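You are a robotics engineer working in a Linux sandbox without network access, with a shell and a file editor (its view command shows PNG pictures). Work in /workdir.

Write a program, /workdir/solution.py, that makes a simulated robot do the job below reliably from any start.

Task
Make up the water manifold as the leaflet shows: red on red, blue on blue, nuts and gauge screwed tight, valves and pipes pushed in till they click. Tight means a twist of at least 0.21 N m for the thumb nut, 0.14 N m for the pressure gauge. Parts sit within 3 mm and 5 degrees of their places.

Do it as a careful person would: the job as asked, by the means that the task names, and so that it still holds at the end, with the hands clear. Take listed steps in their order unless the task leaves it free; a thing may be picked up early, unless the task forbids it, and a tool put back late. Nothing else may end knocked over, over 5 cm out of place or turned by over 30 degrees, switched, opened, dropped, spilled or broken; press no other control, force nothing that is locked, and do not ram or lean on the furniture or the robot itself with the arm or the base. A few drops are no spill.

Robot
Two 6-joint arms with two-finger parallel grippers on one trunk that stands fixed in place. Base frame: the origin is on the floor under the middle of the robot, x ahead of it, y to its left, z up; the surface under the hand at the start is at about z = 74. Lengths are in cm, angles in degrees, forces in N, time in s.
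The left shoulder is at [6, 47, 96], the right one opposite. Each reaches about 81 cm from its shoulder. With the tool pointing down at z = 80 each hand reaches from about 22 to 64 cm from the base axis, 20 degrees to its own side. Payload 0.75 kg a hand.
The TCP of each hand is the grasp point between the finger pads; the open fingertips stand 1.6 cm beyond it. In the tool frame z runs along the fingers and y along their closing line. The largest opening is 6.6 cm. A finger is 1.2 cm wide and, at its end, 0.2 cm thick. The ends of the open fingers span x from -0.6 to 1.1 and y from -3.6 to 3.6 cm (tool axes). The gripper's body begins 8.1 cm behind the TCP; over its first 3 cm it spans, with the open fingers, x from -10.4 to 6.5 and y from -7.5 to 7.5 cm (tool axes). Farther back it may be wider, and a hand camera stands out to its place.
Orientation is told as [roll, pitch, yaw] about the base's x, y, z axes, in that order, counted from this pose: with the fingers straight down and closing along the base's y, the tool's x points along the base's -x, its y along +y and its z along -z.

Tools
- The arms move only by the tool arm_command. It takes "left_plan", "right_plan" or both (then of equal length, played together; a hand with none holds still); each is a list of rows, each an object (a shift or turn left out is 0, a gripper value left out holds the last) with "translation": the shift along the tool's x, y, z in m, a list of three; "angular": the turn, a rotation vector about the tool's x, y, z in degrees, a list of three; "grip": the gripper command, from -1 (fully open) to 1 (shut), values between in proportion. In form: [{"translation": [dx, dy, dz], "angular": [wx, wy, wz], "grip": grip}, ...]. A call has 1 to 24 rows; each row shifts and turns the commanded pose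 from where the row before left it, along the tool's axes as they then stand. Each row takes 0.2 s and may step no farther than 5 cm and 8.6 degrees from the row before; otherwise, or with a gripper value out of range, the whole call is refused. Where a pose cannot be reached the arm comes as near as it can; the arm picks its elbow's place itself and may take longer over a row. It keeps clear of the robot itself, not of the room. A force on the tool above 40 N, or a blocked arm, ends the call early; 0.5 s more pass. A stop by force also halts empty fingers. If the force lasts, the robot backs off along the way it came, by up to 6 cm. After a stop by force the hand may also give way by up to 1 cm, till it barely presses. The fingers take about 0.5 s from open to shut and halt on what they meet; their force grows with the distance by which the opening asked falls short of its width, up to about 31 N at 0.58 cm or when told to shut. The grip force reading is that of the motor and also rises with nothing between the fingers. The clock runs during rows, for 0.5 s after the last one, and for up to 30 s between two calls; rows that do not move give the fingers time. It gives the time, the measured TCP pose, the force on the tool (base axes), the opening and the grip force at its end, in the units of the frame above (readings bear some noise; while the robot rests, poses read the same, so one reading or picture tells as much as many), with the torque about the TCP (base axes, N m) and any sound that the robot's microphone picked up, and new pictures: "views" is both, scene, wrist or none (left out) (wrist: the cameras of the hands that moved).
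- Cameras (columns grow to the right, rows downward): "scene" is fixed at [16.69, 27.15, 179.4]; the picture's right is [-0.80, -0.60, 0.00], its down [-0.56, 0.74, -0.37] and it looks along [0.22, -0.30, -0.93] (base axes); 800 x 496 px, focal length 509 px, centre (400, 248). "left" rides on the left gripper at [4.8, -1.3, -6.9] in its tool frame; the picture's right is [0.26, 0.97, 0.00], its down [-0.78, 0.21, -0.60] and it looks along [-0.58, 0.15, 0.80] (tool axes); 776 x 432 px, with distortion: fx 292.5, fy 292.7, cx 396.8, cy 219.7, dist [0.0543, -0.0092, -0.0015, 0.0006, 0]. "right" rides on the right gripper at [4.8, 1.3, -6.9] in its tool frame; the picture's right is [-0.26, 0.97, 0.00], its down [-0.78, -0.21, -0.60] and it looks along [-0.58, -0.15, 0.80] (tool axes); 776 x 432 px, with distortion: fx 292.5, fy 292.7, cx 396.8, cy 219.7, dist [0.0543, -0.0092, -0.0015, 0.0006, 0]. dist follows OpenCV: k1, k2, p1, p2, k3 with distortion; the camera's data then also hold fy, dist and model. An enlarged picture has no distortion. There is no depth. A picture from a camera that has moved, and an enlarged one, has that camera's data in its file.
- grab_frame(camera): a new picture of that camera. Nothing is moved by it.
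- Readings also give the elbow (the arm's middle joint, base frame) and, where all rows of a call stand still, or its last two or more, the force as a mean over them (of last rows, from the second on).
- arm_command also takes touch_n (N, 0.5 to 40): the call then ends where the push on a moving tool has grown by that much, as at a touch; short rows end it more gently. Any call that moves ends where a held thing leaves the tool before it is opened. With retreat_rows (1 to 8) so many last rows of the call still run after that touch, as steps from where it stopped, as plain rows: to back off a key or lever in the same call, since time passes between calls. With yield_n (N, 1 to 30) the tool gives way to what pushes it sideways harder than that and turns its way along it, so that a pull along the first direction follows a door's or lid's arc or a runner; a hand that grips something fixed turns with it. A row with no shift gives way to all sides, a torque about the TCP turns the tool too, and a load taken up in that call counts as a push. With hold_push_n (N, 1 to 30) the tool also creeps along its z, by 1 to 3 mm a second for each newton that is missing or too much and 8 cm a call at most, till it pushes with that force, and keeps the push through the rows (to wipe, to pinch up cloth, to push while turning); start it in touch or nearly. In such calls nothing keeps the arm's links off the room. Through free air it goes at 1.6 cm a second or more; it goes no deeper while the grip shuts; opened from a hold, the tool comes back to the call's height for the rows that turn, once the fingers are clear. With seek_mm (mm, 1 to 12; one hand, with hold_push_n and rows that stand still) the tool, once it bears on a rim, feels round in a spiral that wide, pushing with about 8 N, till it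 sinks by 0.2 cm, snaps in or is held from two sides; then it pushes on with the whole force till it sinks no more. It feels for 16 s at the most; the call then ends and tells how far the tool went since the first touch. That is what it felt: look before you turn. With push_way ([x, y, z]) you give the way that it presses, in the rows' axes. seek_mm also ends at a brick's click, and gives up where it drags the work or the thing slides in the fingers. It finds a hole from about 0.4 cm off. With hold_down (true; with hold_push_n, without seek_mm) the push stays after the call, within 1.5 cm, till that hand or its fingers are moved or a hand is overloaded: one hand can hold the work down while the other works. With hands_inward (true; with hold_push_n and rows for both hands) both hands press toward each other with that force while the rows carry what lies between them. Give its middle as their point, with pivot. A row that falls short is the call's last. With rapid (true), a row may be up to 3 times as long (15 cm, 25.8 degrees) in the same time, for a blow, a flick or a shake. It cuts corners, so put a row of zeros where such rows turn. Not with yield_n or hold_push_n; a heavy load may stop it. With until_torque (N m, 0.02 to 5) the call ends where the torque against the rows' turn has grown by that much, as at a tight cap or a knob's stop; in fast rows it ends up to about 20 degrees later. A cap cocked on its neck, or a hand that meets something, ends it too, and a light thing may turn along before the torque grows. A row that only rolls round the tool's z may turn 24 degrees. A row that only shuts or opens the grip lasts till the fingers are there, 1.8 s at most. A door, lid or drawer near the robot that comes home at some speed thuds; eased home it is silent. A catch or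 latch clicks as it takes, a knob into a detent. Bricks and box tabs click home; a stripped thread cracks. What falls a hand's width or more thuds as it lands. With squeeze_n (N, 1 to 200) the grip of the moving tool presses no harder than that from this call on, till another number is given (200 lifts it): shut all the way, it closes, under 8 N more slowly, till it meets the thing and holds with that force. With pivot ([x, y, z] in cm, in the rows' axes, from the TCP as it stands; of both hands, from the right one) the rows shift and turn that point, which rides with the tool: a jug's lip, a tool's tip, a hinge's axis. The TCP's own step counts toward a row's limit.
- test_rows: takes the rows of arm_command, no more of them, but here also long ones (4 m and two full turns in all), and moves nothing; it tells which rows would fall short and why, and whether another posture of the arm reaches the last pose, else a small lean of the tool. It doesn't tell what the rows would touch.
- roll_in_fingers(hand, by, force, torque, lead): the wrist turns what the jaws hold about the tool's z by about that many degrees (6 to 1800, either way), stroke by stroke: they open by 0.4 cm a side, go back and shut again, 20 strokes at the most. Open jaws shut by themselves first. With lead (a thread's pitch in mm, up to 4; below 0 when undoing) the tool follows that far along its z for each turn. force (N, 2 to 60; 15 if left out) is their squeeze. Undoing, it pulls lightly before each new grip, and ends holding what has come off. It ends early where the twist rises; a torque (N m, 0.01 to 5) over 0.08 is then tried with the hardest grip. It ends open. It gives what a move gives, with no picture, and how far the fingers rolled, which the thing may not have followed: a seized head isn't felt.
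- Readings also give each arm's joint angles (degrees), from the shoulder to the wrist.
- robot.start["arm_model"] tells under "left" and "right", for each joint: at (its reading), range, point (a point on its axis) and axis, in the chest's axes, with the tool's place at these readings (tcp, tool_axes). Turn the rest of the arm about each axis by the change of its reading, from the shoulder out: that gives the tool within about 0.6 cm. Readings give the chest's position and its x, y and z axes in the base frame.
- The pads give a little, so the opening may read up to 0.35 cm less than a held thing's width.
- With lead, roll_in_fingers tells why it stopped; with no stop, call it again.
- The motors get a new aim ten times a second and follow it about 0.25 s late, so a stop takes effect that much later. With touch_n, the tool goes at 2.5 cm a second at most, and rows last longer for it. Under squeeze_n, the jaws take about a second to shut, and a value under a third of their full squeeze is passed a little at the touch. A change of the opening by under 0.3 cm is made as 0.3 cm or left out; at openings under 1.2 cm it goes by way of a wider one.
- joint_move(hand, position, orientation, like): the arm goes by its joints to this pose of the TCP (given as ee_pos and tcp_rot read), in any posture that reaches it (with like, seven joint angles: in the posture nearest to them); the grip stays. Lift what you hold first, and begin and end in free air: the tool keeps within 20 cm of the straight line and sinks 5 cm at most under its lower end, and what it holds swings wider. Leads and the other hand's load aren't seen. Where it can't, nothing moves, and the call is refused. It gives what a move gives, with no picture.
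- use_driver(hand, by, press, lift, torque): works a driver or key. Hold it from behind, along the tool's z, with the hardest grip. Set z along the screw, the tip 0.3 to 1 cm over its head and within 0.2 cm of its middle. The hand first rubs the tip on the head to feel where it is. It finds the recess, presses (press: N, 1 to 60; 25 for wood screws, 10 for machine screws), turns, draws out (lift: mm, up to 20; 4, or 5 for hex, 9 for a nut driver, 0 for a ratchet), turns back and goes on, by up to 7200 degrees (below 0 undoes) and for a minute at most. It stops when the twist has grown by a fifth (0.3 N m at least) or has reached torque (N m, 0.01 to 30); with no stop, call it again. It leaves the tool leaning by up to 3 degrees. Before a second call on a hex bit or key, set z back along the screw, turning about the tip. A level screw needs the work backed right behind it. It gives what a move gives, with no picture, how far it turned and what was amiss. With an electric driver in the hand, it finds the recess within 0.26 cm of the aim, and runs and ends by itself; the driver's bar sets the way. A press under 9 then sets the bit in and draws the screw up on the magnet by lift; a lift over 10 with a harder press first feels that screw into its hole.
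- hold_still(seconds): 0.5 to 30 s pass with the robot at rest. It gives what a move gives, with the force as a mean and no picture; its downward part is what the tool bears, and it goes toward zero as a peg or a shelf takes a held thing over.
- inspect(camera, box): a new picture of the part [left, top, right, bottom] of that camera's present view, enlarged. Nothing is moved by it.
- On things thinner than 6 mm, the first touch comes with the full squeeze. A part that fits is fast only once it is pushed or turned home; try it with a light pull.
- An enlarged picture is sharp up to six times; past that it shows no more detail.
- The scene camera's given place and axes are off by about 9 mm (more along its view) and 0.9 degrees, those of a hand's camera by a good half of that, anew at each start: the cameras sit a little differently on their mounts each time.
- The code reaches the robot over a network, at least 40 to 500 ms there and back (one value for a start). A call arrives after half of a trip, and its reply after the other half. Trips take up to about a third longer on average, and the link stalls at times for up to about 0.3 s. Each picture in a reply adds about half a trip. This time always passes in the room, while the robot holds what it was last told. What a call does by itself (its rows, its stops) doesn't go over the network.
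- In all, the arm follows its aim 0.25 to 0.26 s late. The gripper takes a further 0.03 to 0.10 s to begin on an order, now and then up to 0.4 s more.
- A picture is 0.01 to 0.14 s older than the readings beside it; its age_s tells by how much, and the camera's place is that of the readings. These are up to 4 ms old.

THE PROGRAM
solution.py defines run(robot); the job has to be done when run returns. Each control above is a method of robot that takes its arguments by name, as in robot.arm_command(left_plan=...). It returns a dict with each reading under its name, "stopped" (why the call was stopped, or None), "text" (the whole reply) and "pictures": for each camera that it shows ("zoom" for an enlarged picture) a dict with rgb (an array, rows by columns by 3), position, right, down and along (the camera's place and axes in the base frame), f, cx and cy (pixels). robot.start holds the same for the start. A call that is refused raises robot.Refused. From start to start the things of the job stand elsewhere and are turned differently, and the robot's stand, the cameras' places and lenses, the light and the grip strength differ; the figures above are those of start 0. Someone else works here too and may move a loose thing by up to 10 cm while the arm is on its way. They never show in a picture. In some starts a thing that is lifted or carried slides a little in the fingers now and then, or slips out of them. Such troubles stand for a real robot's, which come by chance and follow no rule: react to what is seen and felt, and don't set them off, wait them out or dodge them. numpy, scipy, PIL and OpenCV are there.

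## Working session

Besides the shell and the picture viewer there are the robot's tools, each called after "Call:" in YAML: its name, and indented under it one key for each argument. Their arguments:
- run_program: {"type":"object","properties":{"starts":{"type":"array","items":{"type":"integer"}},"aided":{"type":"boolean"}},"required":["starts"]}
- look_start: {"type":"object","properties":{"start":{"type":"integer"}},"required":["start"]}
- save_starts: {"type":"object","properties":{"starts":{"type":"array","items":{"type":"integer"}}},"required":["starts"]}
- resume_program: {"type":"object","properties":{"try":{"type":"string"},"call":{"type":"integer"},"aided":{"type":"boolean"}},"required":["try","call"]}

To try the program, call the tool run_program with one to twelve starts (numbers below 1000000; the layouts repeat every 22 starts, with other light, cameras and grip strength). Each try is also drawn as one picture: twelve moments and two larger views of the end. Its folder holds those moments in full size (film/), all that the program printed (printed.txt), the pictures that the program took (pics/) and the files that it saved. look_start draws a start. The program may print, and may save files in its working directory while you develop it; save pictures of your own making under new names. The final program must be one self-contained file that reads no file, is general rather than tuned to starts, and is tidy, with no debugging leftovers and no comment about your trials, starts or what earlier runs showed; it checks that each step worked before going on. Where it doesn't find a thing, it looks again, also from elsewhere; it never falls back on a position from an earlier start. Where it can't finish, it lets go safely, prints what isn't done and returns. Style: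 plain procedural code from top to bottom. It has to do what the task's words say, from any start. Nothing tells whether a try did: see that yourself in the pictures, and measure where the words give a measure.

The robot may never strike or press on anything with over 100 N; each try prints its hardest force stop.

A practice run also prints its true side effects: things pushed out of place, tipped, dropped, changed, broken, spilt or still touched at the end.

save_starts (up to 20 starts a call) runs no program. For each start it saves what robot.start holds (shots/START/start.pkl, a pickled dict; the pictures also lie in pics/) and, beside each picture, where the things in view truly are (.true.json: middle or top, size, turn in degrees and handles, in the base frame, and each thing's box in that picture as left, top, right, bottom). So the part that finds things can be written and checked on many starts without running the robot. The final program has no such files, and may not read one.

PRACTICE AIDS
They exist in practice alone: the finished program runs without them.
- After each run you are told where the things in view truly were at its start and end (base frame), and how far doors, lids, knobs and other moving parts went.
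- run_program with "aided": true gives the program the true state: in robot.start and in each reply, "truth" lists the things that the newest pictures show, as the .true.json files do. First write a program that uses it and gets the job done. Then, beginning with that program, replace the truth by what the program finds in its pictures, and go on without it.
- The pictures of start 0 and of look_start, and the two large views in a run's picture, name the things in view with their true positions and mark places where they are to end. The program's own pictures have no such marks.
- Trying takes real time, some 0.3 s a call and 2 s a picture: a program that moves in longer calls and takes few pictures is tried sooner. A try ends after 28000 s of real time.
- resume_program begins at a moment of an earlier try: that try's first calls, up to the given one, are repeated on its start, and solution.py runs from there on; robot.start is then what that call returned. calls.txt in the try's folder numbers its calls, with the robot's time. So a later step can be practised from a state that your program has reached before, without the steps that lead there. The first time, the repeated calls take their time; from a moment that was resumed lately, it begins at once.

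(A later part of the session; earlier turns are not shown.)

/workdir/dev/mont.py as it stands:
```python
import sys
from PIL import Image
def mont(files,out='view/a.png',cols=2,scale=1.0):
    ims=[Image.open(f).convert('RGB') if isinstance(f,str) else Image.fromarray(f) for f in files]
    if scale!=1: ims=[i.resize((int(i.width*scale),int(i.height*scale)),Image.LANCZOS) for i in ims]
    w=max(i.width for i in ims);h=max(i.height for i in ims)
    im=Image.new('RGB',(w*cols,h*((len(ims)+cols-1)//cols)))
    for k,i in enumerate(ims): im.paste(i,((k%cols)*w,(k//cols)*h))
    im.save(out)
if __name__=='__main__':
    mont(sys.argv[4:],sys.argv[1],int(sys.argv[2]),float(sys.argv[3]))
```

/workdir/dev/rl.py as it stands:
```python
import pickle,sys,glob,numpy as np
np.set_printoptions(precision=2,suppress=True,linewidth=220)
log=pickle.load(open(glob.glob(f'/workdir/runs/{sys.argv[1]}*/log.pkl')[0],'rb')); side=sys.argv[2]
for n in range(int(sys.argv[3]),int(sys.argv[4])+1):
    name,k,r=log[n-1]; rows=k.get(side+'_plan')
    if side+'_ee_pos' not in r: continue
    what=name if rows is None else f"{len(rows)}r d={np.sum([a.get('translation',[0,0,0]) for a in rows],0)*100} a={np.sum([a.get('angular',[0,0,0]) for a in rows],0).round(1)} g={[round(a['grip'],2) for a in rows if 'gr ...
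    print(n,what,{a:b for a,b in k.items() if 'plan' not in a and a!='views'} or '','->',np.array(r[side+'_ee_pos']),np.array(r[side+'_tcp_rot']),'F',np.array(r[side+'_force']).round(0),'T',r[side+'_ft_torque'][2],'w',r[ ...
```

```bash
cd /workdir && cat src/k_find.py src/l_board.py
```

```text
# ---------------------------------------------------------------- finding things

ZOOM = 3
TELLING = np.where(np.isin(sorted(LOOKS), (RED, BLUE)), 2.0, 1.0)
# The ways in which each kind can rest: how far it is tipped over, and how far it is rolled about its own z.
RESTS = {'valve': [(0, 0), (180, 0), *[(90, roll) for roll in (25, 74, 135, 225, 286, 335)]],
         'pipe': [(0, 0), (180, 0), (90, 0)], 'nut': [(0, 0), (180, 0), (90, 0)],
         'gauge': [(0, 0), (180, 0), (50, 0), (90, 0)], 'bar': [(0, 0), (90, 90)], 'header': [(0, 0), (90, 0), (-90, 0)]}


def grid_over(x, y, z):
    return np.stack(np.meshgrid(x, y, z, indexing='ij'), -1).reshape(-1, 3)


def balanced(view, fingers=()):
    """The view with its colours corrected so that the table's wood has its usual colour."""
    pixels = project(view, grid_over(np.arange(32, 68), np.arange(-55, 60), TABLE))
    wood = np.median(look_up(view.rgb, pixels[None, in_view(view, pixels)])[0], 0)
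    view.features, view.fingers = colour_features(view.rgb * (LOOKS[WOOD][0] / wood).astype(np.float32)), list(fingers)
    return view


def scene_view(robot):
    """A sharp view from the scene camera, put together from enlarged pictures with their exposures matched."""
    plain = robot.grab_frame(camera='scene')['pictures']['scene']
    size = np.array(plain['rgb'].shape[1::-1])
    whole = dict(plain, dist=None, rgb=cv2.resize(plain['rgb'], size * ZOOM), **{key: ZOOM * plain[key] for key in ('f', 'cx', 'cy')})
    for tile in product(range(ZOOM), repeat=2):
        (left, top), (right, bottom) = (np.multiply(tile, size // ZOOM - 1) + [(0, 0), size // ZOOM + 3]).tolist()
        part = robot.inspect(camera='scene', box=[left, top, right, bottom])['pictures']['zoom']
        gain = np.median(plain['rgb'][top:bottom, left:right] / (cv2.resize(part['rgb'], (right - left, bottom - top)) + 0.5), (0, 1))
        scale = whole['f'] / part['f']
        shift = [whole[key] - 0.5 - scale * (part[key] - 0.5) for key in ('cx', 'cy')]
        cv2.warpAffine(np.clip(part['rgb'] * gain, 0, 255).astype(np.uint8), np.c_[scale * np.eye(2), shift], size * ZOOM,
                       whole['rgb'], borderMode=cv2.BORDER_TRANSPARENT)
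    return balanced(make_view(whole))


def patch_of(view, others, middle, half, cell):
    """A level square of the view, cell by cell: how much better each material fits there than the things known."""
    offsets = np.arange(-round(half / cell), round(half / cell) + 1) * cell
    points, eye = middle + grid_over(offsets, offsets, 0), view.pose[:3, 3]
    pixels, rays = project(view, points), unit(points - eye)
    distance, expected, _ = cast(others, eye, rays)
    features = look_up(view.features, pixels.reshape(len(offsets), -1, 2)).reshape(-1, 1, 3)
    density = np.exp(-0.5 * (((features - COLOUR) / SPREAD) ** 2).sum(-1)) / SPREAD.prod(1)
    likeness = density / (density + 0.08 * density.max(1, keepdims=True) + 0.3)
    explained = likeness[np.arange(len(rays)), expected]
    shown = in_view(view, pixels) & (expected != PAPER) & (expected != HAND)
    gains = (likeness - np.maximum(explained, 0.4)[:, None]) / 0.6 * shown[:, None] * TELLING
    return Record(eye=eye, rays=rays, side=len(offsets), gains=gains.astype(np.float32), distance=distance,
                  expected=expected, shown=shown)


def extent_of(view, group):
    """The middle of some things, half the side of the level square that they cover in the view, and a fitting cell size."""
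    corners, eye = np.concatenate([box_corners(thing) for thing in group]), view.pose[:3, 3]
    middle = corners.mean(0)
    cast_down = eye + (corners - eye) * (middle - eye)[2] / np.minimum((corners - eye)[:, 2:], -1)
    half = norm(cast_down - middle, axis=1).max()
    return middle, half, np.clip(half / 24, 0.2, 1.2)


def evidence(view, group, others):
    """How much of the view is better explained with these things than without, and how much of it they cover (cm2)."""
    middle, half, cell = extent_of(view, group)
    patch = patch_of(view, others, middle, half, cell)
    distance, material, _ = cast(group, patch.eye, patch.rays)
    seen = np.flatnonzero((distance < patch.distance + 0.05) & (material != patch.expected) & patch.shown)
    return patch.gains[seen, material[seen]].sum() * cell ** 2, len(seen) * cell ** 2


def moved_copies(group, at):
    """Copies of things, moved together so that the first has this pose."""
    return [make_thing(thing.kind, thing.colour, at @ inverse(group[0].pose) @ thing.pose) for thing in group]


def rest_poses(thing, spot):
    """The poses in which a thing can lie or stand at a spot, in all directions."""
    skin, poses = skin_of(thing.kind, thing.colour), []
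    for tip, roll in RESTS.get(thing.kind, [(0, 0)]):
        same_all_round = tip % 180 == 0 and thing.kind in ('pipe', 'nut', 'gauge')
        yaws = range(0, 360, 360 if same_all_round else 15 if thing.kind in TIGHT or thing.kind in SUNK else 6)
        for yaw in range(-30, 31, 5) if thing.kind == 'leaflet' else yaws:
            rotation = turn(Z * yaw) @ turn(X * tip) @ turn(Z * roll)
            points = skin @ rotation.T
            poses.append(pose(spot - np.r_[points.mean(0)[:2], points[:, 2].min()], rotation))
    return poses


def sweep(view, group, others, spot, reach):
    """Tries a group of things in every rest pose at every place near a spot; gives the best scores with their poses."""
    rests = [moved_copies(group, at) for at in rest_poses(group[0], spot)]
    middle = extent_of(view, rests[0])[0]
    half = max(extent[1] + norm(extent[0] - middle) for extent in (extent_of(view, rest) for rest in rests))
    cell = np.clip(half / 24, 0.25, 1.2)
    margin = round(reach / cell)
    patch = patch_of(view, others, middle, half + (margin + 2) * cell, cell)
    side, found = patch.side - 2 * margin, []
    floor = np.where(patch.expected == WOOD, -0.5, -0.1)[:, None]
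    gains = np.ascontiguousarray(np.maximum(patch.gains, floor).T.reshape(-1, patch.side, patch.side), np.float32)
    rays = patch.rays.reshape(patch.side, -1, 3)[margin:-margin, margin:-margin].reshape(-1, 3)
    for rest in rests:
        distance, material, _ = (values.reshape(side, side) for values in cast(rest, patch.eye, rays))
        inside = np.isfinite(distance).astype(np.float32)
        masks = {index: (material == index).astype(np.float32) for index in set(material.flat) - {WOOD, ANY}}
        ring = cv2.dilate(inside, np.ones((7, 7))) - cv2.dilate(inside, np.ones((3, 3)))
        alike = sum(np.maximum(gains[index], 0) * mask.sum() for index, mask in masks.items())
        scores = sum(cv2.matchTemplate(gains[index], mask, cv2.TM_CCORR) for index, mask in masks.items())
        scores -= cv2.matchTemplate(alike, ring / ring.sum(), cv2.TM_CCORR)
        for _ in range(2):
            x, y = np.unravel_index(scores.argmax(), scores.shape)
            found.append((scores[x, y] * cell ** 2, shifted(rest[0].pose, np.array([x - margin, y - margin, 0]) * cell)))
            scores[max(x - 10, 0):x + 11, max(y - 10, 0):y + 11] = -np.inf
    return found


def best_apart(found, most):
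    """The best scored poses, no two of them alike."""
    chosen = []
    for score, at in sorted(found, key=lambda pair: -pair[0]):
        if score > 0.5 and len(chosen) < most and all(max(np.divide(gap(at, other), (2.5, 40))) > 1 for other in chosen):
            chosen.append(at)
    return chosen


def rest_on(room, thing, eye, tilts=(0,)):
    """Slides a thing along the line of sight till it lies on what is under it, at the tilt that brings it lowest."""
    skin, options = skin_of(thing.kind, thing.colour), []
    middle, rises = apply(thing.pose, skin.mean(0)), np.arange(-14, 14, 0.05)
    sight, across = (eye - middle) / (eye - middle)[2], np.cross(Z, thing.pose[:3, :3] @ GRIP.get(thing.kind, [Z])[-1])
    for tilt in tilts:
        at = about(pose(middle), np.r_[0, 0, 0, across * tilt]) @ thing.pose
        points = apply(at, skin[::len(skin) // 150 + 1]) + rises[:, None, None] * sight
        rise = rises[(points[..., 2] >= top_at(room, points)).all(1).argmax()]
        options.append((rise + 0.02 * abs(tilt), shifted(at, rise * sight)))
    return min(options, key=lambda option: option[0])[1]


def try_pose(view, room, group, others, at, hole=None):
    """Fits a group of things to the view, starting from a pose in a hole or on the open ground, and scores the result."""
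    copies, eye, kind = moved_copies(group, at), view.pose[:3, 3], group[0].kind
    tilt = 8 * (abs(at[2, 2]) < 0.95)
    for scale in (1, 0.4):
        rolls_down = kind == 'valve' and abs(copies[0].pose[2, 2]) < 0.15 and -0.65 < copies[0].pose[2, 1] < 0.65
        if rolls_down:
            copies = moved_copies(group, rolled_down(copies[0].pose))
        if not hole and kind not in BASES:
            copies = moved_copies(group, rest_on(room, copies[0], eye, range(-36, 37, 4) if tilt and scale == 1 else (0,)))
        spread = np.diag([0.15 if hole else 0.6] * 2 + [0.3 * bool(hole and hole.seat), tilt, tilt, 15 if kind in SUNK else 2.5])
        if tilt and not rolls_down:
            spread[3:, 2] = 2 * tilt * copies[0].pose[:3, :3] @ GRIP[kind][2]
        result = fit(view, copies, [freedom(copies, pose(centre_of(copies[0])), scale * spread)], others, [0])
        copies = moved_copies(group, result.poses[0])
    return Record(thing=group[0], copies=copies, hole=hole, share=result.share)


def holes_for(job, part):
    """The tray holes and the seats into which a lost part may have slid."""
    seats = [seat for seat in open_seats(job) if (seat.kind, seat.colour, seat.part) == (part.kind, part.colour, None)]
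    return [place for place in [place_of(job, seat) for seat in seats] + free_holes(job, part) if not is_lost(place.base)]


def place_under(job, part):
    """The hole or seat in which a part stands, or else the open ground."""
    for place in holes_for(job, part):
        offset = (part.pose - pose_of(place))[:3, 3]
        if part.pose[2, 2] > 0.95 and norm(offset[:2]) < 0.7 and offset[2] < place.depth + 0.3:
            return place
    return make_place(base_under(job, centre_of(part)), None)


def trials_for(job, view, room, thing, spots, reach):
    """The likeliest poses of a lost thing in a view."""
    group, known = group_of(job, thing), standing(job) + view.fingers
    holes = holes_for(job, thing)
    scores = [evidence(view, moved_copies(group, pose_of(hole)), known)[0] for hole in holes]
    trials = [try_pose(view, room, group, known, pose_of(hole), hole) for hole, score in zip(holes, scores)
              if score > max(0.5, 0.8 * max(scores))]
    count = sum(other.lost and other.shape is thing.shape for other in job.things)
    for coarse in best_apart([pair for spot in spots for pair in sweep(view, group, known, spot, reach)], 2 * count + 1):
        middle = centre_of(moved_copies(group, coarse)[0])
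        for at in best_apart(sweep(view, group, known, np.r_[middle[:2], TABLE], 0.25 * reach), 2):
            trials.append(try_pose(view, room, group, known, at))
    return trials


def convincing(job, view, trial):
    """Whether a trial explains enough of the view, better than the same part in the other colour, and lies on the table."""
    found = trial.copies[0]
    if centre_of(found)[0] < front_line(job) - 6:
        return False
    if found.kind in BASES:
        return trial.gain > 30
    twins = [make_thing(found.kind, colour, found.pose) for colour in SIDE if found.colour not in (None, colour)]
    rivals = [evidence(view, [twin], standing(job) + view.fingers)[0] for twin in twins]
    return trial.share > SEEN and trial.gain > max([(0.1 if trial.share > 0.6 else 0.2) * trial.area, 1.5] + rivals)


def find(job, view, spots, reach, kinds=RESTS):
    """Looks for the lost things of these kinds within reach of the spots, and keeps the best matches first."""
    room = make_room(standing(job))
    room.tops = cv2.erode(room.tops, np.ones((5, 5)))
    lost = {name_of(thing): thing for thing in job.things if thing.lost and thing.kind in kinds}
    trials = [trial for thing in lost.values() for trial in trials_for(job, view, room, thing, spots, reach)]
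    while trials:
        for trial in trials:
            trial.gain, trial.area = evidence(view, trial.copies, standing(job) + view.fingers)
        best = max(trials, key=lambda trial: trial.gain * (trial.share + 0.3 + 0.2 * bool(trial.hole)))
        thing = next(thing for thing in job.things if thing.lost and thing.shape is best.thing.shape)
        debug('trial', name_of(thing), convincing(job, view, best), best.hole and best.hole.base.kind, best.gain, best.area, best.share, best.copies[0].pose[:3, 3], best.copies[0].pose[2, :3])  #dbg
        if convincing(job, view, best):
            move_group(job, thing, best.copies[0].pose @ inverse(thing.pose))
            thing.lost = False
            if thing.kind not in BASES:
                come_to_rest(thing, place_under(job, thing))
        trials = [trial for trial in without(trials, [best]) if trial.gain > 1.5
                  and any(thing.lost and thing.shape is trial.thing.shape for thing in job.things)]


def front_line(job):
    """The x of the trays' front ends, behind which the table is sure to be."""
    return min([box_corners(tray)[:, 0].min() for tray in of_kind(job, 'tray') if not tray.lost], default=0)


def check_places(job, view):
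    """Fits the scene camera and all things to the view together; things that are not in their places are lost."""
    things = standing(job)
    loose = [thing for thing in top_down(job) if not thing.seat]
    freedoms = [freedom(group_of(job, thing), pose(centre_of(thing)), slack_of(thing) * (1, 1, 0, 1, 1, 1) * (6 if thing.kind in BASES else 0.5))
                for thing in loose]
    wide = [1 + index for index, thing in enumerate(loose) if thing.kind in ('board', 'tray') and job.camera is not None]
    result = fit(view, things, [freedom(things, view.pose, (0.5, 0.5, 0.9, 0.6, 0.6, 0.6))] + freedoms, (), wide, 4000)
    job.camera = view.pose = inverse(result.moves[0]) @ view.pose
    poses = inverse(result.moves[0]) @ result.poses
    for thing in loose:
        if result.shares[index_of(things, thing)] > SEEN or thing.kind in BASES:
            move_group(job, thing, poses[index_of(things, thing)] @ inverse(thing.pose))
    for thing in top_down(job):
        clamped = thing.seat and (thing.seat.fast or (thing.seat.done and any(seat.fast for seat in job.seats)))
        if thing.kind != 'tray' and not is_lost(thing) and not clamped:
            group = group_of(job, thing)
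            gain, area = evidence(view, group, without(standing(job), group))
            debug('check', name_of(thing), gain, area, result.shares[index_of(things, thing)])  #dbg
            if area > 2 and gain < (-0.3 if result.shares[index_of(things, thing)] > 0.3 else 0.3) * area:
                lose(thing)


def survey(job):
    """Finds everything with the scene camera, while the arms are parked."""
    view = scene_view(job.robot)
    view.pose = view.pose if job.camera is None else job.camera
    find(job, view, grid_over(48, (-36, 0, 36), TABLE), 20, ('board', 'tray'))
    if any(tray.lost for tray in of_kind(job, 'tray')):
        raise Setback('the trays are not seen')
    between = np.mean([centre_of(tray) for tray in of_kind(job, 'tray')], 0)
    find(job, view, grid_over(between[0] + 30, between[1], TABLE), 14, ('leaflet',))
    check_places(job, view)
    find(job, view, grid_over(48, (-36, 0, 36), TABLE), 20, ('board',))
    for _ in range(2):
        find(job, view, grid_over((36, 66), np.arange(-60, 61, 30), TABLE), 16)


def search_with_hands(job, kind):
    """Looks for lost parts of a kind with the hand cameras, from several places, till one is found."""
    lost = [thing for thing in of_kind(job, kind) if thing.lost]
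    for arm in job.arms[::job.random.choice((-1, 1))]:
        for spot in job.random.permutation(grid_over(front_line(job) + np.array([6, 28]), arm.side * np.array([0, 22, 44]), TABLE)):
            if all(thing.lost for thing in lost):
                travel(job, arm, viewing_pose(arm, spot))
                view = balanced(look(job, arm), fingers_of(arm, tool_pose(arm)))
                find(job, view, spot + grid_over((-9, 0, 9), (-9, 0, 9), 0), 5.5, (kind,))
        park(job, arm)


def make_things():
    """The things of the job, all still to be found. The parts are looked for in their trays first."""
    table, board, leaflet = (make_thing(kind, None, pose(Z * TABLE)) for kind in ('table', 'board', 'leaflet'))
    things = [table, board, leaflet]
    for colour in SIDE:
        tray = make_thing('tray', colour, table.pose)
        things.append(tray)
        for kind, slot, hole in tray_slots(colour):
            things.append(make_thing(kind, colour if kind in ('header', 'valve', 'pipe') else None, tray.pose @ slot))
            come_to_rest(things[-1], make_place(tray, slot, SUNK[kind] if hole else 0.0))
    for thing in things:
        thing.lost = thing.kind in BASES
    return things


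# ---------------------------------------------------------------- sliding the board into reach

FRICTION_RADIUS, REGRIP_COST = 14.0, 9.0
POCKETS, LATTICE = grid_over((-STUD_X, STUD_X), (-ROW_Y, ROW_Y), 0), np.array([1.25, 1.25, 5.0])


def board_poses(states):
    return np.array([flat_pose(x, y, TABLE, yaw) for x, y, yaw in states])


def board_clearance(job, poses):
    """The gap between the board and the trays or the table's front, at each of these poses."""
    corners = spread_out(poses, grid_over((-16.5, 16.5), (-10, 10), 0))
    gaps = [SIDE[tray.colour] * apply(inverse(tray.pose), corners)[..., 1] - 20.2 for tray in of_kind(job, 'tray')]
    return np.min([*gaps, corners[..., 0] - front_line(job) + 9], (0, 2))


def seat_costs(job, seat, poses):
    """How awkward it is to fill a seat, for each of these poses of the board."""
    grasps, part = grasps_of(seat.kind, seat.colour), make_thing(seat.kind, seat.colour)
    clear = own_clearance(part, np.eye(4), grasps.tools) > 0.04
    holds, places = grasps.tools[clear], [make_place(Record(pose=at), seat.at, seat=seat) for at in poses]
    placing = np.array([[place_costs(None, arm, part, place, holds).min(0) for arm in job.arms] for place in places])
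    picks = [[grasp_costs(None, arm, other, other.pose, grasps.spins[:, None] @ holds).min(0) for arm in job.arms]
             for other in parts_for(job, seat)]
    fetching = np.min(picks + [np.full(placing.shape[1:], REGRASP_COST * (1.5 if seat.kind in ('valve', 'pipe') else 4))], 0)
    costs = (placing + fetching + grasps.costs[clear]).min((1, 2))
    return np.minimum(costs + (placing[..., can_screw(holds)].min((1, 2)) if seat.kind in TIGHT else 0), 200)


def crowding_costs(job, poses):
    return 5 * np.maximum(2 - board_clearance(job, poses), 0) ** 2


def working_costs(job, poses):
    """How awkward the whole job is, for each of these poses of the board."""
    return 1.5 * sum(seat_costs(job, seat, poses) for seat in job.seats)


def slide_moves(job, states, shape):
    """The moves between the lattice's poses that a hand on one pocket can make: from, to and their costs.

    The fingers can hardly twist the board, so it has to turn as its friction makes it trail behind the hand.
    """
    poses, cells = board_poses(states), np.indices(shape).reshape(3, -1).T
    pockets, moves = spread_out(poses, POCKETS), []
    away = np.min([norm((pockets - arm.shoulder)[..., :2], axis=-1) for arm in job.arms], 0)
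    effort = 1 + (np.maximum(away - 52, 0) / 3) ** 2 + 2 * crowding_costs(job, poses)[:, None]
    levers = pockets - poses[:, None, :3, 3]
    for step in [np.array(step) for step in product(range(-2, 3), repeat=3) if step > (0, 0, 0)]:
        starts = np.flatnonzero(((cells + step >= 0) & (cells + step < shape))[:, :2].all(1))
        ends = np.ravel_multi_index((cells[starts] + step).T, shape, mode='wrap')
        move = step * LATTICE * (1, 1, np.radians(FRICTION_RADIUS))
        twist = np.abs(move[2] - np.cross(levers[starts] + levers[ends], move)[..., 2] / 2 / FRICTION_RADIUS) / norm(move)
        costs = 0.05 * norm(move) * (effort[starts] + effort[ends]) * (1 + (twist / 0.1) ** 2)
        row, pocket = np.nonzero((twist < 0.2) & (away[starts] < 63) & (away[ends] < 63))
        moves.append((starts[row] + pocket * len(states), ends[row] + pocket * len(states), costs[row, pocket]))
    return moves


def plan_slides(job):
    """For a lattice of board poses, held at each pocket or free: the cost left to a good working place, and the next node."""
    corner = np.array([front_line(job), np.mean([centre_of(tray)[1] for tray in of_kind(job, 'tray')]), 0])
    axes = [corner[0] + np.arange(3, 36, LATTICE[0]), corner[1] + np.arange(-12.5, 13, LATTICE[1]), np.arange(-180, 180, LATTICE[2])]
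    states, shape = grid_over(*axes), [len(axis) for axis in axes]
    poses, count = board_poses(states), len(states)
    samples = [corner[0] + np.array([5.5, 8, 10.5, 13]), corner[1] + np.array([-2.5, 0, 2.5]), np.arange(-180, 181, 15)]
    tried = board_poses(grid_over(*samples))
    roomy, costs = board_clearance(job, tried) > -2, np.full(len(tried), 400.0)
    costs[roomy] = working_costs(job, tried[roomy])
    final = interpn(samples, costs.reshape(4, 3, -1), states, bounds_error=False, fill_value=1e4) + crowding_costs(job, poses)
    free, goal = np.arange(count) + len(POCKETS) * count, (len(POCKETS) + 1) * count
    links = slide_moves(job, states, shape) + [(free, np.full(count, goal), final)]
    links += [(free, np.arange(count) + pocket * count, np.full(count, REGRIP_COST / 2)) for pocket in range(len(POCKETS))]
    starts, ends, weights = map(np.concatenate, zip(*links))
    left, onward = dijkstra(csr_matrix((weights, (starts, ends)), (goal + 1, goal + 1)), False, goal, return_predecessors=True)
    return Record(states=states, poses=poses, left=left, onward=onward)


def slides_ahead(slides, board, pocket):
    """The cost that is left with a hold on this pocket, the board's way to its place, and the part of it that is for this hold."""
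    offsets, count = slides.states - np.r_[board.pose[:2, 3], yaw_of(board.pose)], len(slides.states)
    nodes = [pocket * count + norm(wrap(offsets) / LATTICE, axis=1).argmin()]
    while slides.onward[nodes[-1]] >= 0:
        nodes.append(slides.onward[nodes[-1]])
    layers, cells = np.divmod(np.array(nodes[1:-1], int), count)
    return slides.left[nodes[0]], slides.poses[cells], slides.poses[cells[np.logical_and.accumulate(layers == pocket)]]


def in_the_way(job, board, path):
    """The loose parts that the board would run into."""
    return [thing for thing in standing(job) if thing.kind in RESTS and root_of(thing).kind != 'tray'
            and (np.abs(spread_out(inverse(path), box_corners(thing)))[..., :2] < board.shape.high[:2] + 2.5).all(-1).any()]


def next_slide(job, slides, board):
    """The arm and the hold on a pocket with which to slide the board on; None once that is not worth it."""
    room, grasps, options = room_without(job, board), grasps_of('board', None), []
    here = (working_costs(job, board.pose[None]) + crowding_costs(job, board.pose[None]))[0]
    for pocket, point in enumerate(POCKETS):
        left, path, stretch = slides_ahead(slides, board, pocket)
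        near = norm((grasps.tools[:, :3, 3] - point)[:, :2], axis=1) < 2
        for arm in job.arms * bool(len(stretch) and left + REGRIP_COST / 2 < here):
            costs = np.array([grasp_costs(None, arm, board, at, grasps.tools[near]) for at in [board.pose, *stretch]])
            totals = np.where(np.logical_and.accumulate(np.isfinite(costs)), np.minimum(costs, 20), 25).mean(0)
            totals += 0.3 * grasp_costs(room, arm, board, board.pose, grasps.tools[near])
            totals += grasps.costs[near] + np.where(np.isfinite(costs[1]), 0, np.inf) + job.doubt * job.random.random()
            options.append(Record(cost=left + totals.min(), part=board, arm=arm, hold=grasps.tools[near][totals.argmin()],
                                  spin=np.eye(4), room=room, pocket=pocket, path=path))
    best = min(options, key=lambda option: option.cost, default=None)
    say('slide?', board.pose[:2, 3], yaw_of(board.pose), 'here', here, best and (best.arm.name, best.pocket, round(best.cost), best.path[-1][:2, 3], round(yaw_of(best.path[-1]))))  #dbg
    return best if best and np.isfinite(best.cost) else None


def flattened(at):
    return flat_pose(*at[:2, 3], 0, yaw_of(at))


def drag_board(job, slides, route):
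    """Slides the gripped board along its way, a short stretch and a look at a time, as far as this hold serves."""
    arm, board = route.arm, route.part
    for _ in range(14):
        hold = flattened(inverse(board.pose) @ tool_pose(arm) @ inverse(route.hold)) @ route.hold
        stretch = slides_ahead(slides, board, route.pocket)[2][:3]
        path = list(takewhile(lambda at: np.isfinite(grasp_costs(route.room, arm, board, at, route.hold[None])[0]), stretch))
        debug('drag', board.pose[:2, 3], yaw_of(board.pose), 'slip', base_twist(route.hold, hold), len(stretch), len(path), arm.width, board_clearance(job, board.pose[None]))  #dbg
        if not path or max(np.divide(gap(hold, route.hold), (0.9, 14))) > 1:
            return
        stations = [joints_to_read(arm, at @ hold) for at in [board.pose, *path]]
        reply = follow(job, arm, np.concatenate([np.linspace(a, b, 3)[1:] for a, b in zip(stations, stations[1:])]), free=False)
        board.pose = shifted(flattened(tool_pose(arm) @ inverse(hold)), Z * TABLE)
        look_at(job, arm, board, (0.4, 0.4, 0, 0, 0, 2.5))
        debug('  dragged', base_twist(path[-1], board.pose), joint_lag(arm) - arm.bias)  #dbg
        if reply['short'] or len(stretch) < 2:
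            return


def place_board(job):
    """Slides the empty board to where the arms reach it well, after stowing the loose parts that are in its way."""
    board, slides = of_kind(job, 'board')[0], plan_slides(job)
    for _ in range(24):
        route = next_slide(job, slides, board)
        lying = [part for part in standing(job) if part.kind in SUNK and is_lying(part)]
        blocking = in_the_way(job, board, route.path) if route else []
        if stow(job, without(lying, blocking) + blocking):
            continue
        if blocking:
            raise Setback(f'the {name_of(blocking[0])} is in the way of the board')
        if not route:
            break
        if approach(job, route):
            grip(job, route)
            drag_board(job, slides, route)
            open_and_rise(job, route.arm)
            look_at(job, route.arm, board)
    job.board_placed = True


def stow(job, parts):
    """Moves the part that is easiest to move into a hole of a tray, or on top of one; tells whether one could be moved."""
    options = []
    for part in parts:
        places = free_holes(job, part) or [place for place in flat_rests(job, room_without(job, part), part) if place.base.kind == 'tray']
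        for place in places:
            place.cost += 6 * (part.colour not in (None, place.base.colour))
        options.append((plan_route(job, part, places, True).cost, part, places))
    cost, part, places = min(options, key=lambda option: option[0], default=(np.inf, None, None))
    if np.isfinite(cost):
        carry(job, [part], places)
    return np.isfinite(cost)
```

```bash
cd /workdir && cat dev/aid.py dev/tl.py dev/x_res.py | head -150; ls runs/025_start33 | grep -v '^v[0-9]' | head -30; grep '==' runs/025_start33/debug.txt | cut -c1-170 | tail -50
```

```text
import pickle, time
np.set_printoptions(precision=2, suppress=True, linewidth=200)
LOG = []
class Proxy:
    def __init__(s, robot): PROXY[0] = s; s.r = robot; s.start = robot.start; s.Refused = robot.Refused; s.n = 0; s.t = 0
    def __getattr__(s, name):
        def call(**k):
            r = getattr(s.r, name)(**k); s.n += 1; s.t = r.get('time_s', s.t)
            LOG.append((name, k, {a: b for a, b in r.items() if a != 'pictures'}))
            if r.get('stopped') or r.get('heard'): say(name, 'stopped:', r.get('stopped'), 'heard:', r.get('heard'))
            return r
        return call
KIND = {'manifold backboard': 'board', 'hot header': 'header', 'cold header': 'header', 'clamp bar': 'bar', 'shutoff valve': 'valve', 'branch pipe': 'pipe', 'thumb nut': 'nut'}
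def world_from_truth(truth):
    g = lambda n: [t for t in truth if t['name'] == n][0]
    things = [make_thing('table', None, pose((0, 0, 74)))]
    b = g('manifold backboard'); things.append(make_thing('board', None, flat_pose(*b['centre'][:2], 74, b['yaw'])))
    for n, c in (('hot header', RED), ('cold header', BLUE)):
        h = g(n); tray = make_thing('tray', c, flat_pose(*h['centre'][:2], 74, h['yaw']) @ pose((-.65, 0, 0))); things.append(tray)
        for kind, slot, hole in tray_slots(c):
            t = make_thing(kind, c if kind in ('header', 'valve', 'pipe') else None, tray.pose @ slot); t.base = tray; things.append(t)
    return things
def overlay(view, group, others=(), scale=1):
    im = cv2.resize(view.rgb, None, fx=scale, fy=scale, interpolation=cv2.INTER_CUBIC) if scale != 1 else view.rgb.copy()
    e = visible_edges(view, group, others, most=4000)
    if len(e.points):
        o, s = edge_offsets(view, e, 2)
        ok = ((np.abs(o) < 1.3) & (s > 0)).any(1)
        for u, k in zip(e.pixels, ok):
            c = ((u + .5) * scale - .5)
            cv2.circle(im, (int(c[0] * 16), int(c[1] * 16)), 10 if scale < 2 else 16, (0, 255, 0) if k else (255, 0, 255), -1, cv2.LINE_AA, 4)
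    return im
def zoom_at(job, arm, point, half=40):
    cam = camera_pose(arm, arm.errors); p = job.robot.start['pictures'][arm.name]
    u = cv2.projectPoints(apply(inverse(cam), point)[None].astype(float), np.zeros(3), np.zeros(3), np.array([[p['f'], 0, p['cx']], [0, p['fy'], p['cy']], [0, 0, 1]]), np.array(p['dist']))[0].ravel()
    b = [int(np.clip(u[0] - half * 1.8, 0, 776 - half * 3.6)), int(np.clip(u[1] - half, 0, 432 - half * 2))]
    v = make_view(job.robot.inspect(camera=arm.name, box=b + [b[0] + int(half * 3.6), b[1] + 2 * half])['pictures']['zoom'])
    v.pose = cam @ inverse(arm.read @ arm.mount) @ v.pose
    return v

import sys
DBG = open('debug.txt', 'w') if 'OFFLINE' not in globals() else sys.stdout
PROXY = [None]
def fmt(a):
    if isinstance(a, float): return '%.2f' % a
    return str(a)
def debug(*a):
    p = PROXY[0]
    print(f'#{p.n} {p.t:.0f}s' if p else '', *map(fmt, a), file=DBG, flush=True)
def say(*a):
    p = PROXY[0]
    debug('==', *a)
    if a[0] == 'SETBACK': SETBACKS.append(f'#{p.n} {str(a[1])[:60]}' if p else '')
SETBACKS = []
SHAPES = {id(shape_of(k, c)): (k, c) for k in SOLIDS for c in ((RED, BLUE) if k in ('header', 'valve', 'pipe', 'tray') else (-1, 1) if 'finger' in k else (None,))}
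def snap(view, group, others=(), more=None):
    if PROXY[0]:
        raw = view.rgb
        with open('cases.pkl', 'ab') as f: pickle.dump((PROXY[0].n, more, view.pose, [(getattr(t, 'kind', None) or SHAPES[id(t.shape)][0], getattr(t, 'colour', None) or SHAPES[id(t.shape)][1], t.pose) for t in group], [(t.kind, t.colour, t.pose) for t in others], LOG[-1][2].get('truth')), f)
        if more: view.rgb = getattr(view, 'drawn', raw)
        view.drawn = overlay(view, group, others); view.rgb = raw
        cv2.imwrite(f'v{PROXY[0].n:04d}.jpg', view.drawn[..., ::-1], [1, 85])
def save_state(job):
    r, job.robot = job.robot, None
    pickle.dump(job, open(f'state_{r.n}.pkl', 'wb')); job.robot = r
def load_state(robot, path):
    job = pickle.load(open('/workdir/runs/' + path, 'rb')); job.robot = robot; job.heard = ''
    robot.n = int(path.split('_')[-1][:-4])
    for t in job.things: t.shape = shape_of(t.kind, t.colour); t.pose = pose(t.pose[:3, 3], Rotation.from_matrix(t.pose[:3, :3]).as_matrix())
    for a in job.arms:
        if not hasattr(a, 'failures'): a.failures, a.target = [], None
        if not hasattr(a, 'lag_covariance'): a.lag_covariance = lag_doubt(.5); a.play = PLAY.copy()
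    return job
import pickle,sys,glob,numpy as np
# tl.py RUN [min move]: when did things truly move
log=pickle.load(open(glob.glob(f'/workdir/runs/{sys.argv[1]}*/log.pkl')[0],'rb')); th=float(sys.argv[2]) if len(sys.argv)>2 else .15
pat=sys.argv[3] if len(sys.argv)>3 else ''
lo,hi=(int(sys.argv[4]),int(sys.argv[5])) if len(sys.argv)>5 else (0,1e9)
last={}
for n,(name,k,r) in enumerate(log,1):
    for t in r.get('truth') or []:
        if pat not in t['name']: continue
        c=np.array(t.get('centre') or t.get('top')); L=last.setdefault(t['name'],[])
        d=[np.linalg.norm(c-a)+abs((t['yaw']-y+180)%360-180)/10*(t['name'] not in('thumb nut','branch pipe')) for a,y in L]
        if not d or min(d)>th:
            if n>12 and lo<=n<=hi: print(n,t['name'],c.round(2),round(t['yaw'],1))
            L.append((c,t['yaw']))

def run(robot):
    p = Proxy(robot)
    try:
        job = load_state(p, '022_start30/state_232.pkl')
        for s, n in zip(job.seats, make_seats()): s.at, s.depth = n.at, n.depth
        while open_seats(job)[0].kind in TIGHT:
            try:
                fill(job, next_seat(job))
            except Setback as e:
                say('SETBACK', e); job.doubt += 2; clear_hands(job); survey(job)
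                if job.doubt > 6: break
    finally:
        pickle.dump(LOG, open('log.pkl', 'wb'))
calls.txt
cases.pkl
debug.txt
film
film.png
log.pkl
pics
printed.txt
solution.py
state_121.pkl
state_146.pkl
state_150.pkl
state_172.pkl
state_176.pkl
state_193.pkl
state_199.pkl
state_223.pkl
state_236.pkl
state_268.pkl
state_32.pkl
state_327.pkl
state_356.pkl
state_429.pkl
state_453.pkl
state_473.pkl
state_500.pkl
state_510.pkl
state_520.pkl
state_530.pkl
state_540.pkl
#12 6s == survey; lost []
#32 80s == slide? [48.63 -3.7 ] -92.32 here 651.80 ('left', 0, 62, array([33.8 , -0.26]), -95)
#32 80s == route red valve left 25.62 [27.65 13.98 75.67] lean 38.30
#61 157s == rested red valve [ 0.14  0.19  0.    0.52 -0.27  0.46]
#61 157s == slide? [48.63 -3.7 ] -92.32 here 651.92 ('left', 0, 62, array([33.8 , -0.26]), -95)
#89 209s == slide? [41.51 -2.6 ] -74.84 here 72.53 ('right', 3, 48, array([33.8 , -0.26]), -95)
#106 250s == slide? [35.97 -1.3 ] -94.87 here 46.16 None
#121 266s == survey; lost []
#121 266s == route blue header right 0.48 [ 45.79 -43.25  76.4 ] lean 10.00
#150 321s == put blue header False [-0.07  0.08  0.04  0.05 -0.01  0.01]
#150 321s == route red header left 0.40 [45.76 37.89 76.4 ] lean 10.00
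#176 375s == put red header False [-0.05 -0.03  0.09 -0.17  0.46  0.18]
#176 375s == route bar left 2.72 [52.74 25.92 76.4 ] lean 0.00
#199 417s == put bar False [ 0.02  0.06  0.12 -0.36  0.12 -0.16]
#199 417s == route bar right 2.07 [ 53.45 -31.61  76.4 ] lean 10.00
#236 488s == put bar False [ 0.02  0.   -0.    0.09 -0.    0.01]
#236 488s == route nut left 5.80 [59.13 28.03 76.4 ] lean 0.00
#321 708s == arm_command stopped: stopped in row 23 (left hand): the torque grew by the amount asked; the commanded pose is now the measured one heard: None
#327 715s == put nut True [ 0.    0.01  0.17  0.06 -0.04  0.  ]
#327 715s == route nut right 1.34 [ 59.6  -34.03  76.4 ] lean 0.00
#405 894s == arm_command stopped: stopped in row 10 (right hand): the torque grew by the amount asked; the commanded pose is now the measured one heard: None
#424 935s == arm_command stopped: stopped in row 7 (right hand): the torque grew by the amount asked; the commanded pose is now the measured one heard: None
#429 941s == put nut True [ 0.09 -0.03  0.16  0.14  0.02 -0.  ]
#429 941s == route gauge right 16.35 [ 59.66 -26.19  75.4 ] lean 29.61
#458 1001s == SETBACK the gauge is not where it was
#473 1017s == survey; lost []
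#473 1017s == route gauge left 31.69 [54.93  8.57 74.42] lean 27.84
#485 1049s == SETBACK no way to carry the gauge was found
#500 1065s == survey; lost []
#500 1065s == SETBACK no way to carry the gauge was found
#510 1065s == survey; lost []
#510 1065s == SETBACK no way to carry the gauge was found
#520 1065s == survey; lost []
#520 1065s == SETBACK no way to carry the gauge was found
#530 1065s == survey; lost []
#530 1065s == SETBACK no way to carry the gauge was found
#540 1065s == survey; lost []
#540 1065s == SETBACK no way to carry the gauge was found
#550 1065s == survey; lost []
#550 1065s == SETBACK no way to carry the gauge was found
#560 1065s == survey; lost []
#560 1065s == SETBACK no way to carry the gauge was found
```

```bash
cd /workdir && awk '{n=substr($1,2)+0} n>=429 && n<=502' runs/025_start33/debug.txt | grep -v '  lag' | cut -c1-190 | head -120; ls runs/025_start33/v04[3-9]*.jpg
```

```text
#429 941s look 1086 0.89 [-0.   -0.01 -0.01  0.01  0.08 -0.03]
#429 941s   focus board 836 0.91 [-0.08  0.02 -0.    0.    0.   -0.02]
#429 941s   focus nut 76 0.95 [ 0.09 -0.04  0.16  0.14  0.01 -0.  ]
#429 941s == put nut True [ 0.09 -0.03  0.16  0.14  0.02 -0.  ]
#429 941s == route gauge right 16.35 [ 59.66 -26.19  75.4 ] lean 29.61
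#433 955s look 449 0.94 [-0.17 -0.   -0.32 -0.04  0.39  0.07]
#433 955s   focus gauge 240 1.00 [-0.1  -0.09 -0.    0.13  0.26 -0.01]
#434 957s   settle 0.13 [-0.07 -0.01 -0.25  0.11  0.41 -0.26]
#436 960s look 251 1.00 [-0.06  0.02 -0.05  0.05  0.16  0.05]
#436 960s   focus gauge 240 1.00 [-0.02 -0.02 -0.    0.27  0.12 -0.  ]
#437 961s   settle 0.09 [-0.02  0.08 -0.01  0.2  -0.07  0.3 ]
#438 963s gripped 4.86 [ 0.07  0.01 -0.06  0.06 -0.29 -0.04]
#440 966s look 95 0.84 [-0.03 -0.02  0.   -0.06  0.03  0.02]
#440 966s held 212 1.00 [ 0.05  0.07 -0.01  0.42  1.11 -0.33]
#444 980s look 879 0.94 [ 0.12  0.07 -0.01  0.02  0.03 -0.28]
#444 980s   focus board 249 0.93 [ 0.19  0.16 -0.    0.    0.    0.11]
#444 980s   focus header 12 0.00 [-0.03  0.03  0.    0.    0.    0.01]
#444 980s held 209 0.99 [ 0.    0.   -0.   -0.01  0.26 -0.01]
#444 980s aim 0.98
#445 982s   settle 0.22 [-0.15 -0.12 -0.19 -0.38  0.03  0.47]
#446 984s   settle 0.11 [-0.03 -0.03 -0.21 -0.39  0.04  0.57]
#447 984s look 895 0.92 [ 0.03  0.05  0.01 -0.01  0.   -0.08]
#447 984s   focus board 304 0.94 [ 0.04  0.07  0.   -0.   -0.   -0.14]
#447 984s   focus header 17 0.88 [-0.04  0.05  0.    0.   -0.   -0.02]
#447 984s held 208 1.00 [ 0.   -0.    0.   -0.02  0.19 -0.01]
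#447 984s aim 0.13
#448 986s look 894 0.91 [ 0.01  0.03 -0.    0.   -0.01 -0.05]
#448 986s   focus board 304 0.91 [ 0.    0.03  0.    0.    0.   -0.03]
#448 986s   focus header 19 0.74 [-0.02  0.03  0.    0.    0.   -0.04]
#448 986s held 208 1.00 [ 0.    0.   -0.   -0.03 -0.   -0.01]
#448 986s aim 0.38
#449 988s   settle 0.27 [-0.05 -0.21 -0.31 -0.39  0.14  0.1 ]
#450 989s   settle 0.07 [-0.01 -0.06 -0.01 -0.04  0.24 -0.03]
#451 990s look 887 0.91 [ 0.01  0.04 -0.01 -0.06  0.02 -0.06]
#451 990s   focus board 309 0.90 [ 0.01 -0.01  0.    0.   -0.   -0.01]
#451 990s   focus header 22 0.59 [-0.01 -0.01  0.    0.   -0.   -0.05]
#451 990s held 210 0.98 [-0.   -0.    0.   -0.03 -0.1  -0.01]
#451 990s aim 0.04
#452 992s lower to 0.00 at 0.55 [ 0.3   0.09  0.54  0.56 -0.62  0.06] [0.2  1.48 0.58 0.22 0.09 0.19]
#453 993s look 824 0.90 [ 0.01  0.03  0.01  0.01  0.03 -0.04]
#453 993s   focus board 252 0.91 [-0.01  0.05  0.    0.   -0.    0.01]
#453 993s   focus header 21 0.71 [-0.02  0.01  0.   -0.    0.   -0.03]
#453 993s held 209 0.98 [ 0.06 -0.01  0.01 -0.01 -6.49  0.11]
#453 993s sunk 0.21
#457 1000s look 1155 0.79 [ 0.06  0.03  0.01  0.01  0.09 -0.17]
#457 1000s   focus board 565 0.63 [-0.02 -0.03  0.    0.    0.    0.15]
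#457 1000s   focus gauge 166 0.05 [-0.45  0.32  0.01 -0.09 -0.18 -0.07]
#458 1001s look 1110 0.85 [ 0.02  0.01 -0.    0.01  0.03 -0.07]
#458 1001s   focus board 521 0.72 [ 0.    0.02  0.    0.    0.   -0.04]
#458 1001s   focus gauge 132 0.23 [-0.66  1.74  0.19 -2.17  1.2  -0.03]
#458 1001s == SETBACK the gauge is not where it was
#473 1017s check board 263.70 295.49 0.94
#473 1017s check leaflet 668.49 1274.40 1.00
#473 1017s check red valve 4.86 6.72 0.80
#473 1017s check red pipe 2.60 3.44 1.00
#473 1017s check red valve 4.66 7.92 0.85
#473 1017s check red pipe 3.57 4.08 1.00
#473 1017s check red valve 4.78 8.56 0.72
#473 1017s check red pipe 4.63 4.84 1.00
#473 1017s check blue valve 5.86 13.36 0.97
#473 1017s check blue pipe 8.99 9.76 0.98
#473 1017s check blue valve 4.83 13.44 0.90
#473 1017s check blue pipe 8.97 9.80 1.00
#473 1017s check blue valve 5.08 14.00 0.93
#473 1017s check blue pipe 9.14 9.96 0.98
#473 1017s trial gauge True None 16.64 20.64 0.98 [54.93  8.57 74.42] [0.01 0.72 0.69]
#473 1017s == survey; lost []
#473 1017s == route gauge left 31.69 [54.93  8.57 74.42] lean 27.84
#477 1039s look 757 0.91 [ 0.01 -0.04 -0.12  0.07 -0.19  0.04]
#477 1039s   focus gauge 210 1.00 [-0.14  0.    0.06  1.23 -0.71  0.45]
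#478 1041s   settle 2.99 [-1.93 -2.26 -0.14 -0.04  0.44 -1.97]
#479 1042s   settle 0.84 [-0.64 -0.5  -0.45  0.06  0.61 -0.03]
#480 1043s   settle 0.59 [-0.51 -0.23 -0.34  0.48  0.68 -0.2 ]
#481 1044s   settle 0.45 [-0.35 -0.25 -0.28  0.48  0.33 -0.02]
#482 1046s look 620 0.96 [ 0.01 -0.04 -0.01  0.11  0.12  0.07]
#482 1046s   focus gauge 229 1.00 [ 0.02  0.02  0.02  0.32 -0.18  0.11]
#483 1047s   settle 0.28 [-0.15 -0.22 -0.19 -0.08  0.17  0.18]
#484 1048s   settle 0.18 [-0.03 -0.17  0.09 -0.25 -0.07  0.25]
#485 1049s   settle 0.15 [-0.14 -0.04 -0.01  0.12  0.27  0.13]
#485 1049s == SETBACK no way to carry the gauge was found
#500 1065s check gauge 16.23 20.76 1.00
#500 1065s check board 264.71 295.52 0.95
#500 1065s check leaflet 664.73 1274.40 1.00
#500 1065s check red valve 4.66 6.72 0.78
#500 1065s check red pipe 2.57 3.44 1.00
#500 1065s check red valve 4.53 7.92 0.83
#500 1065s check red pipe 3.52 4.12 1.00
#500 1065s check red valve 4.44 8.56 0.81
#500 1065s check red pipe 4.52 4.84 1.00
#500 1065s check blue valve 5.85 13.36 0.95
#500 1065s check blue pipe 8.90 9.72 1.00
#500 1065s check blue valve 4.82 13.48 0.91
#500 1065s check blue pipe 9.17 9.84 0.98
#500 1065s check blue valve 5.12 14.00 0.94
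#500 1065s check blue pipe 9.18 9.97 0.97
#500 1065s == survey; lost []
#500 1065s == SETBACK no way to carry the gauge was found
runs/025_start33/v0433.jpg
runs/025_start33/v0436.jpg
runs/025_start33/v0440.jpg
runs/025_start33/v0444.jpg
runs/025_start33/v0447.jpg
runs/025_start33/v0448.jpg
runs/025_start33/v0451.jpg
runs/025_start33/v0453.jpg
runs/025_start33/v0457.jpg
runs/025_start33/v0458.jpg
runs/025_start33/v0477.jpg
runs/025_start33/v0482.jpg
```

```bash
cd /workdir && python dev/mont.py view/a.png 2 1 runs/025_start33/v04{51,53,57,77}.jpg && python dev/rl.py 025_start33 right 449 458 -j | cut -c1-220
```

```text
449 2r d=[-1.09  0.08  1.29] a=[-0.1 -0.7  0.2] g=[]  -> [42.53  5.93 85.04] [  -5.2   28.1 -148.6] F [3. 2. 4.] T -0.09 w 4.86 J [  57.6   48.4    0.    58.7  -10.1   45.6 -149.8]
450 2r d=[ 1.29 -0.4  -1.35] a=[0.7 1.5 0.4] g=[]  -> [42.57  6.08 85.34] [  -5.6   28.2 -148.9] F [ -7. -11.  -4.] T 0.06 w 4.86 J [  57.6   48.4    0.    58.3   -9.9   45.8 -149.7]
451 1r d=[0. 0. 0.] a=[ 0. -0. -0.] g=[]  -> [42.57  6.08 85.34] [  -5.6   28.2 -148.9] F [ -7. -12.  -3.] T 0.05 w 4.86 J [  57.6   48.4    0.    58.3   -9.9   45.8 -149.7]
452 4r d=[-1.64  0.52  2.18] a=[-0.5 -1.  -0.1] g=[]  -> [42.91  6.15 84.71] [  -5.7   29.4 -149. ] F [3. 4. 6.] T -0.08 w 4.85 J [  57.5   48.8    0.    59.2  -10.9   43.5 -149. ]
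453 1r d=[ 0.  0. -0.] a=[-0. -0.  0.] g=[]  -> [42.91  6.15 84.71] [  -5.7   29.4 -149. ] F [4. 4. 6.] T -0.11 w 4.85 J [  57.5   48.8    0.    59.2  -10.9   43.5 -149. ]
454 6r d=[ 0.55 -0.25 -0.29] a=[-5.6  1.5 10.3] g=[]  -> [42.79  6.22 84.56] [  -5.7   28.8 -160.7] F [-10. -18.   3.] T 0.02 w 4.85 J [  59.5   51.1    0.    54.9  -18.1   49.1 -132.5]
455 1r d=[0. 0. 0.] a=[-0. -0. -0.] g=[-0.94]  -> [42.79  6.2  84.42] [  -5.6   28.8 -160.7] F [ -9. -16.   1.] T 0.04 w 6.36 J [  59.5   51.2    0.    54.9  -18.1   49.1 -132.4]
456 5r d=[ 3.13 -0.71 -4.84] a=[1.5 1.9 0.3] g=[]  -> [42.66  6.26 87.38] [  -5.6   28.8 -160.2] F [-0. -1. -8.] T 0.07 w 6.36 J [  59.5   49.     0.    53.2  -16.9   52.6 -134.5]
457 1r d=[-0. -0.  0.] a=[ 0.  0. -0.] g=[]  -> [42.66  6.26 87.39] [  -5.6   28.8 -160.2] F [-0. -0. -7.] T 0.07 w 6.36 J [  59.5   49.     0.    53.2  -16.9   52.6 -134.5]
458 1r d=[-0. -0.  0.] a=[ 0.  0. -0.] g=[]  -> [42.66  6.26 87.39] [  -5.6   28.8 -160.2] F [-0.  0. -7.] T 0.12 w 6.36 J [  59.5   49.     0.    53.2  -16.9   52.6 -134.5]
```

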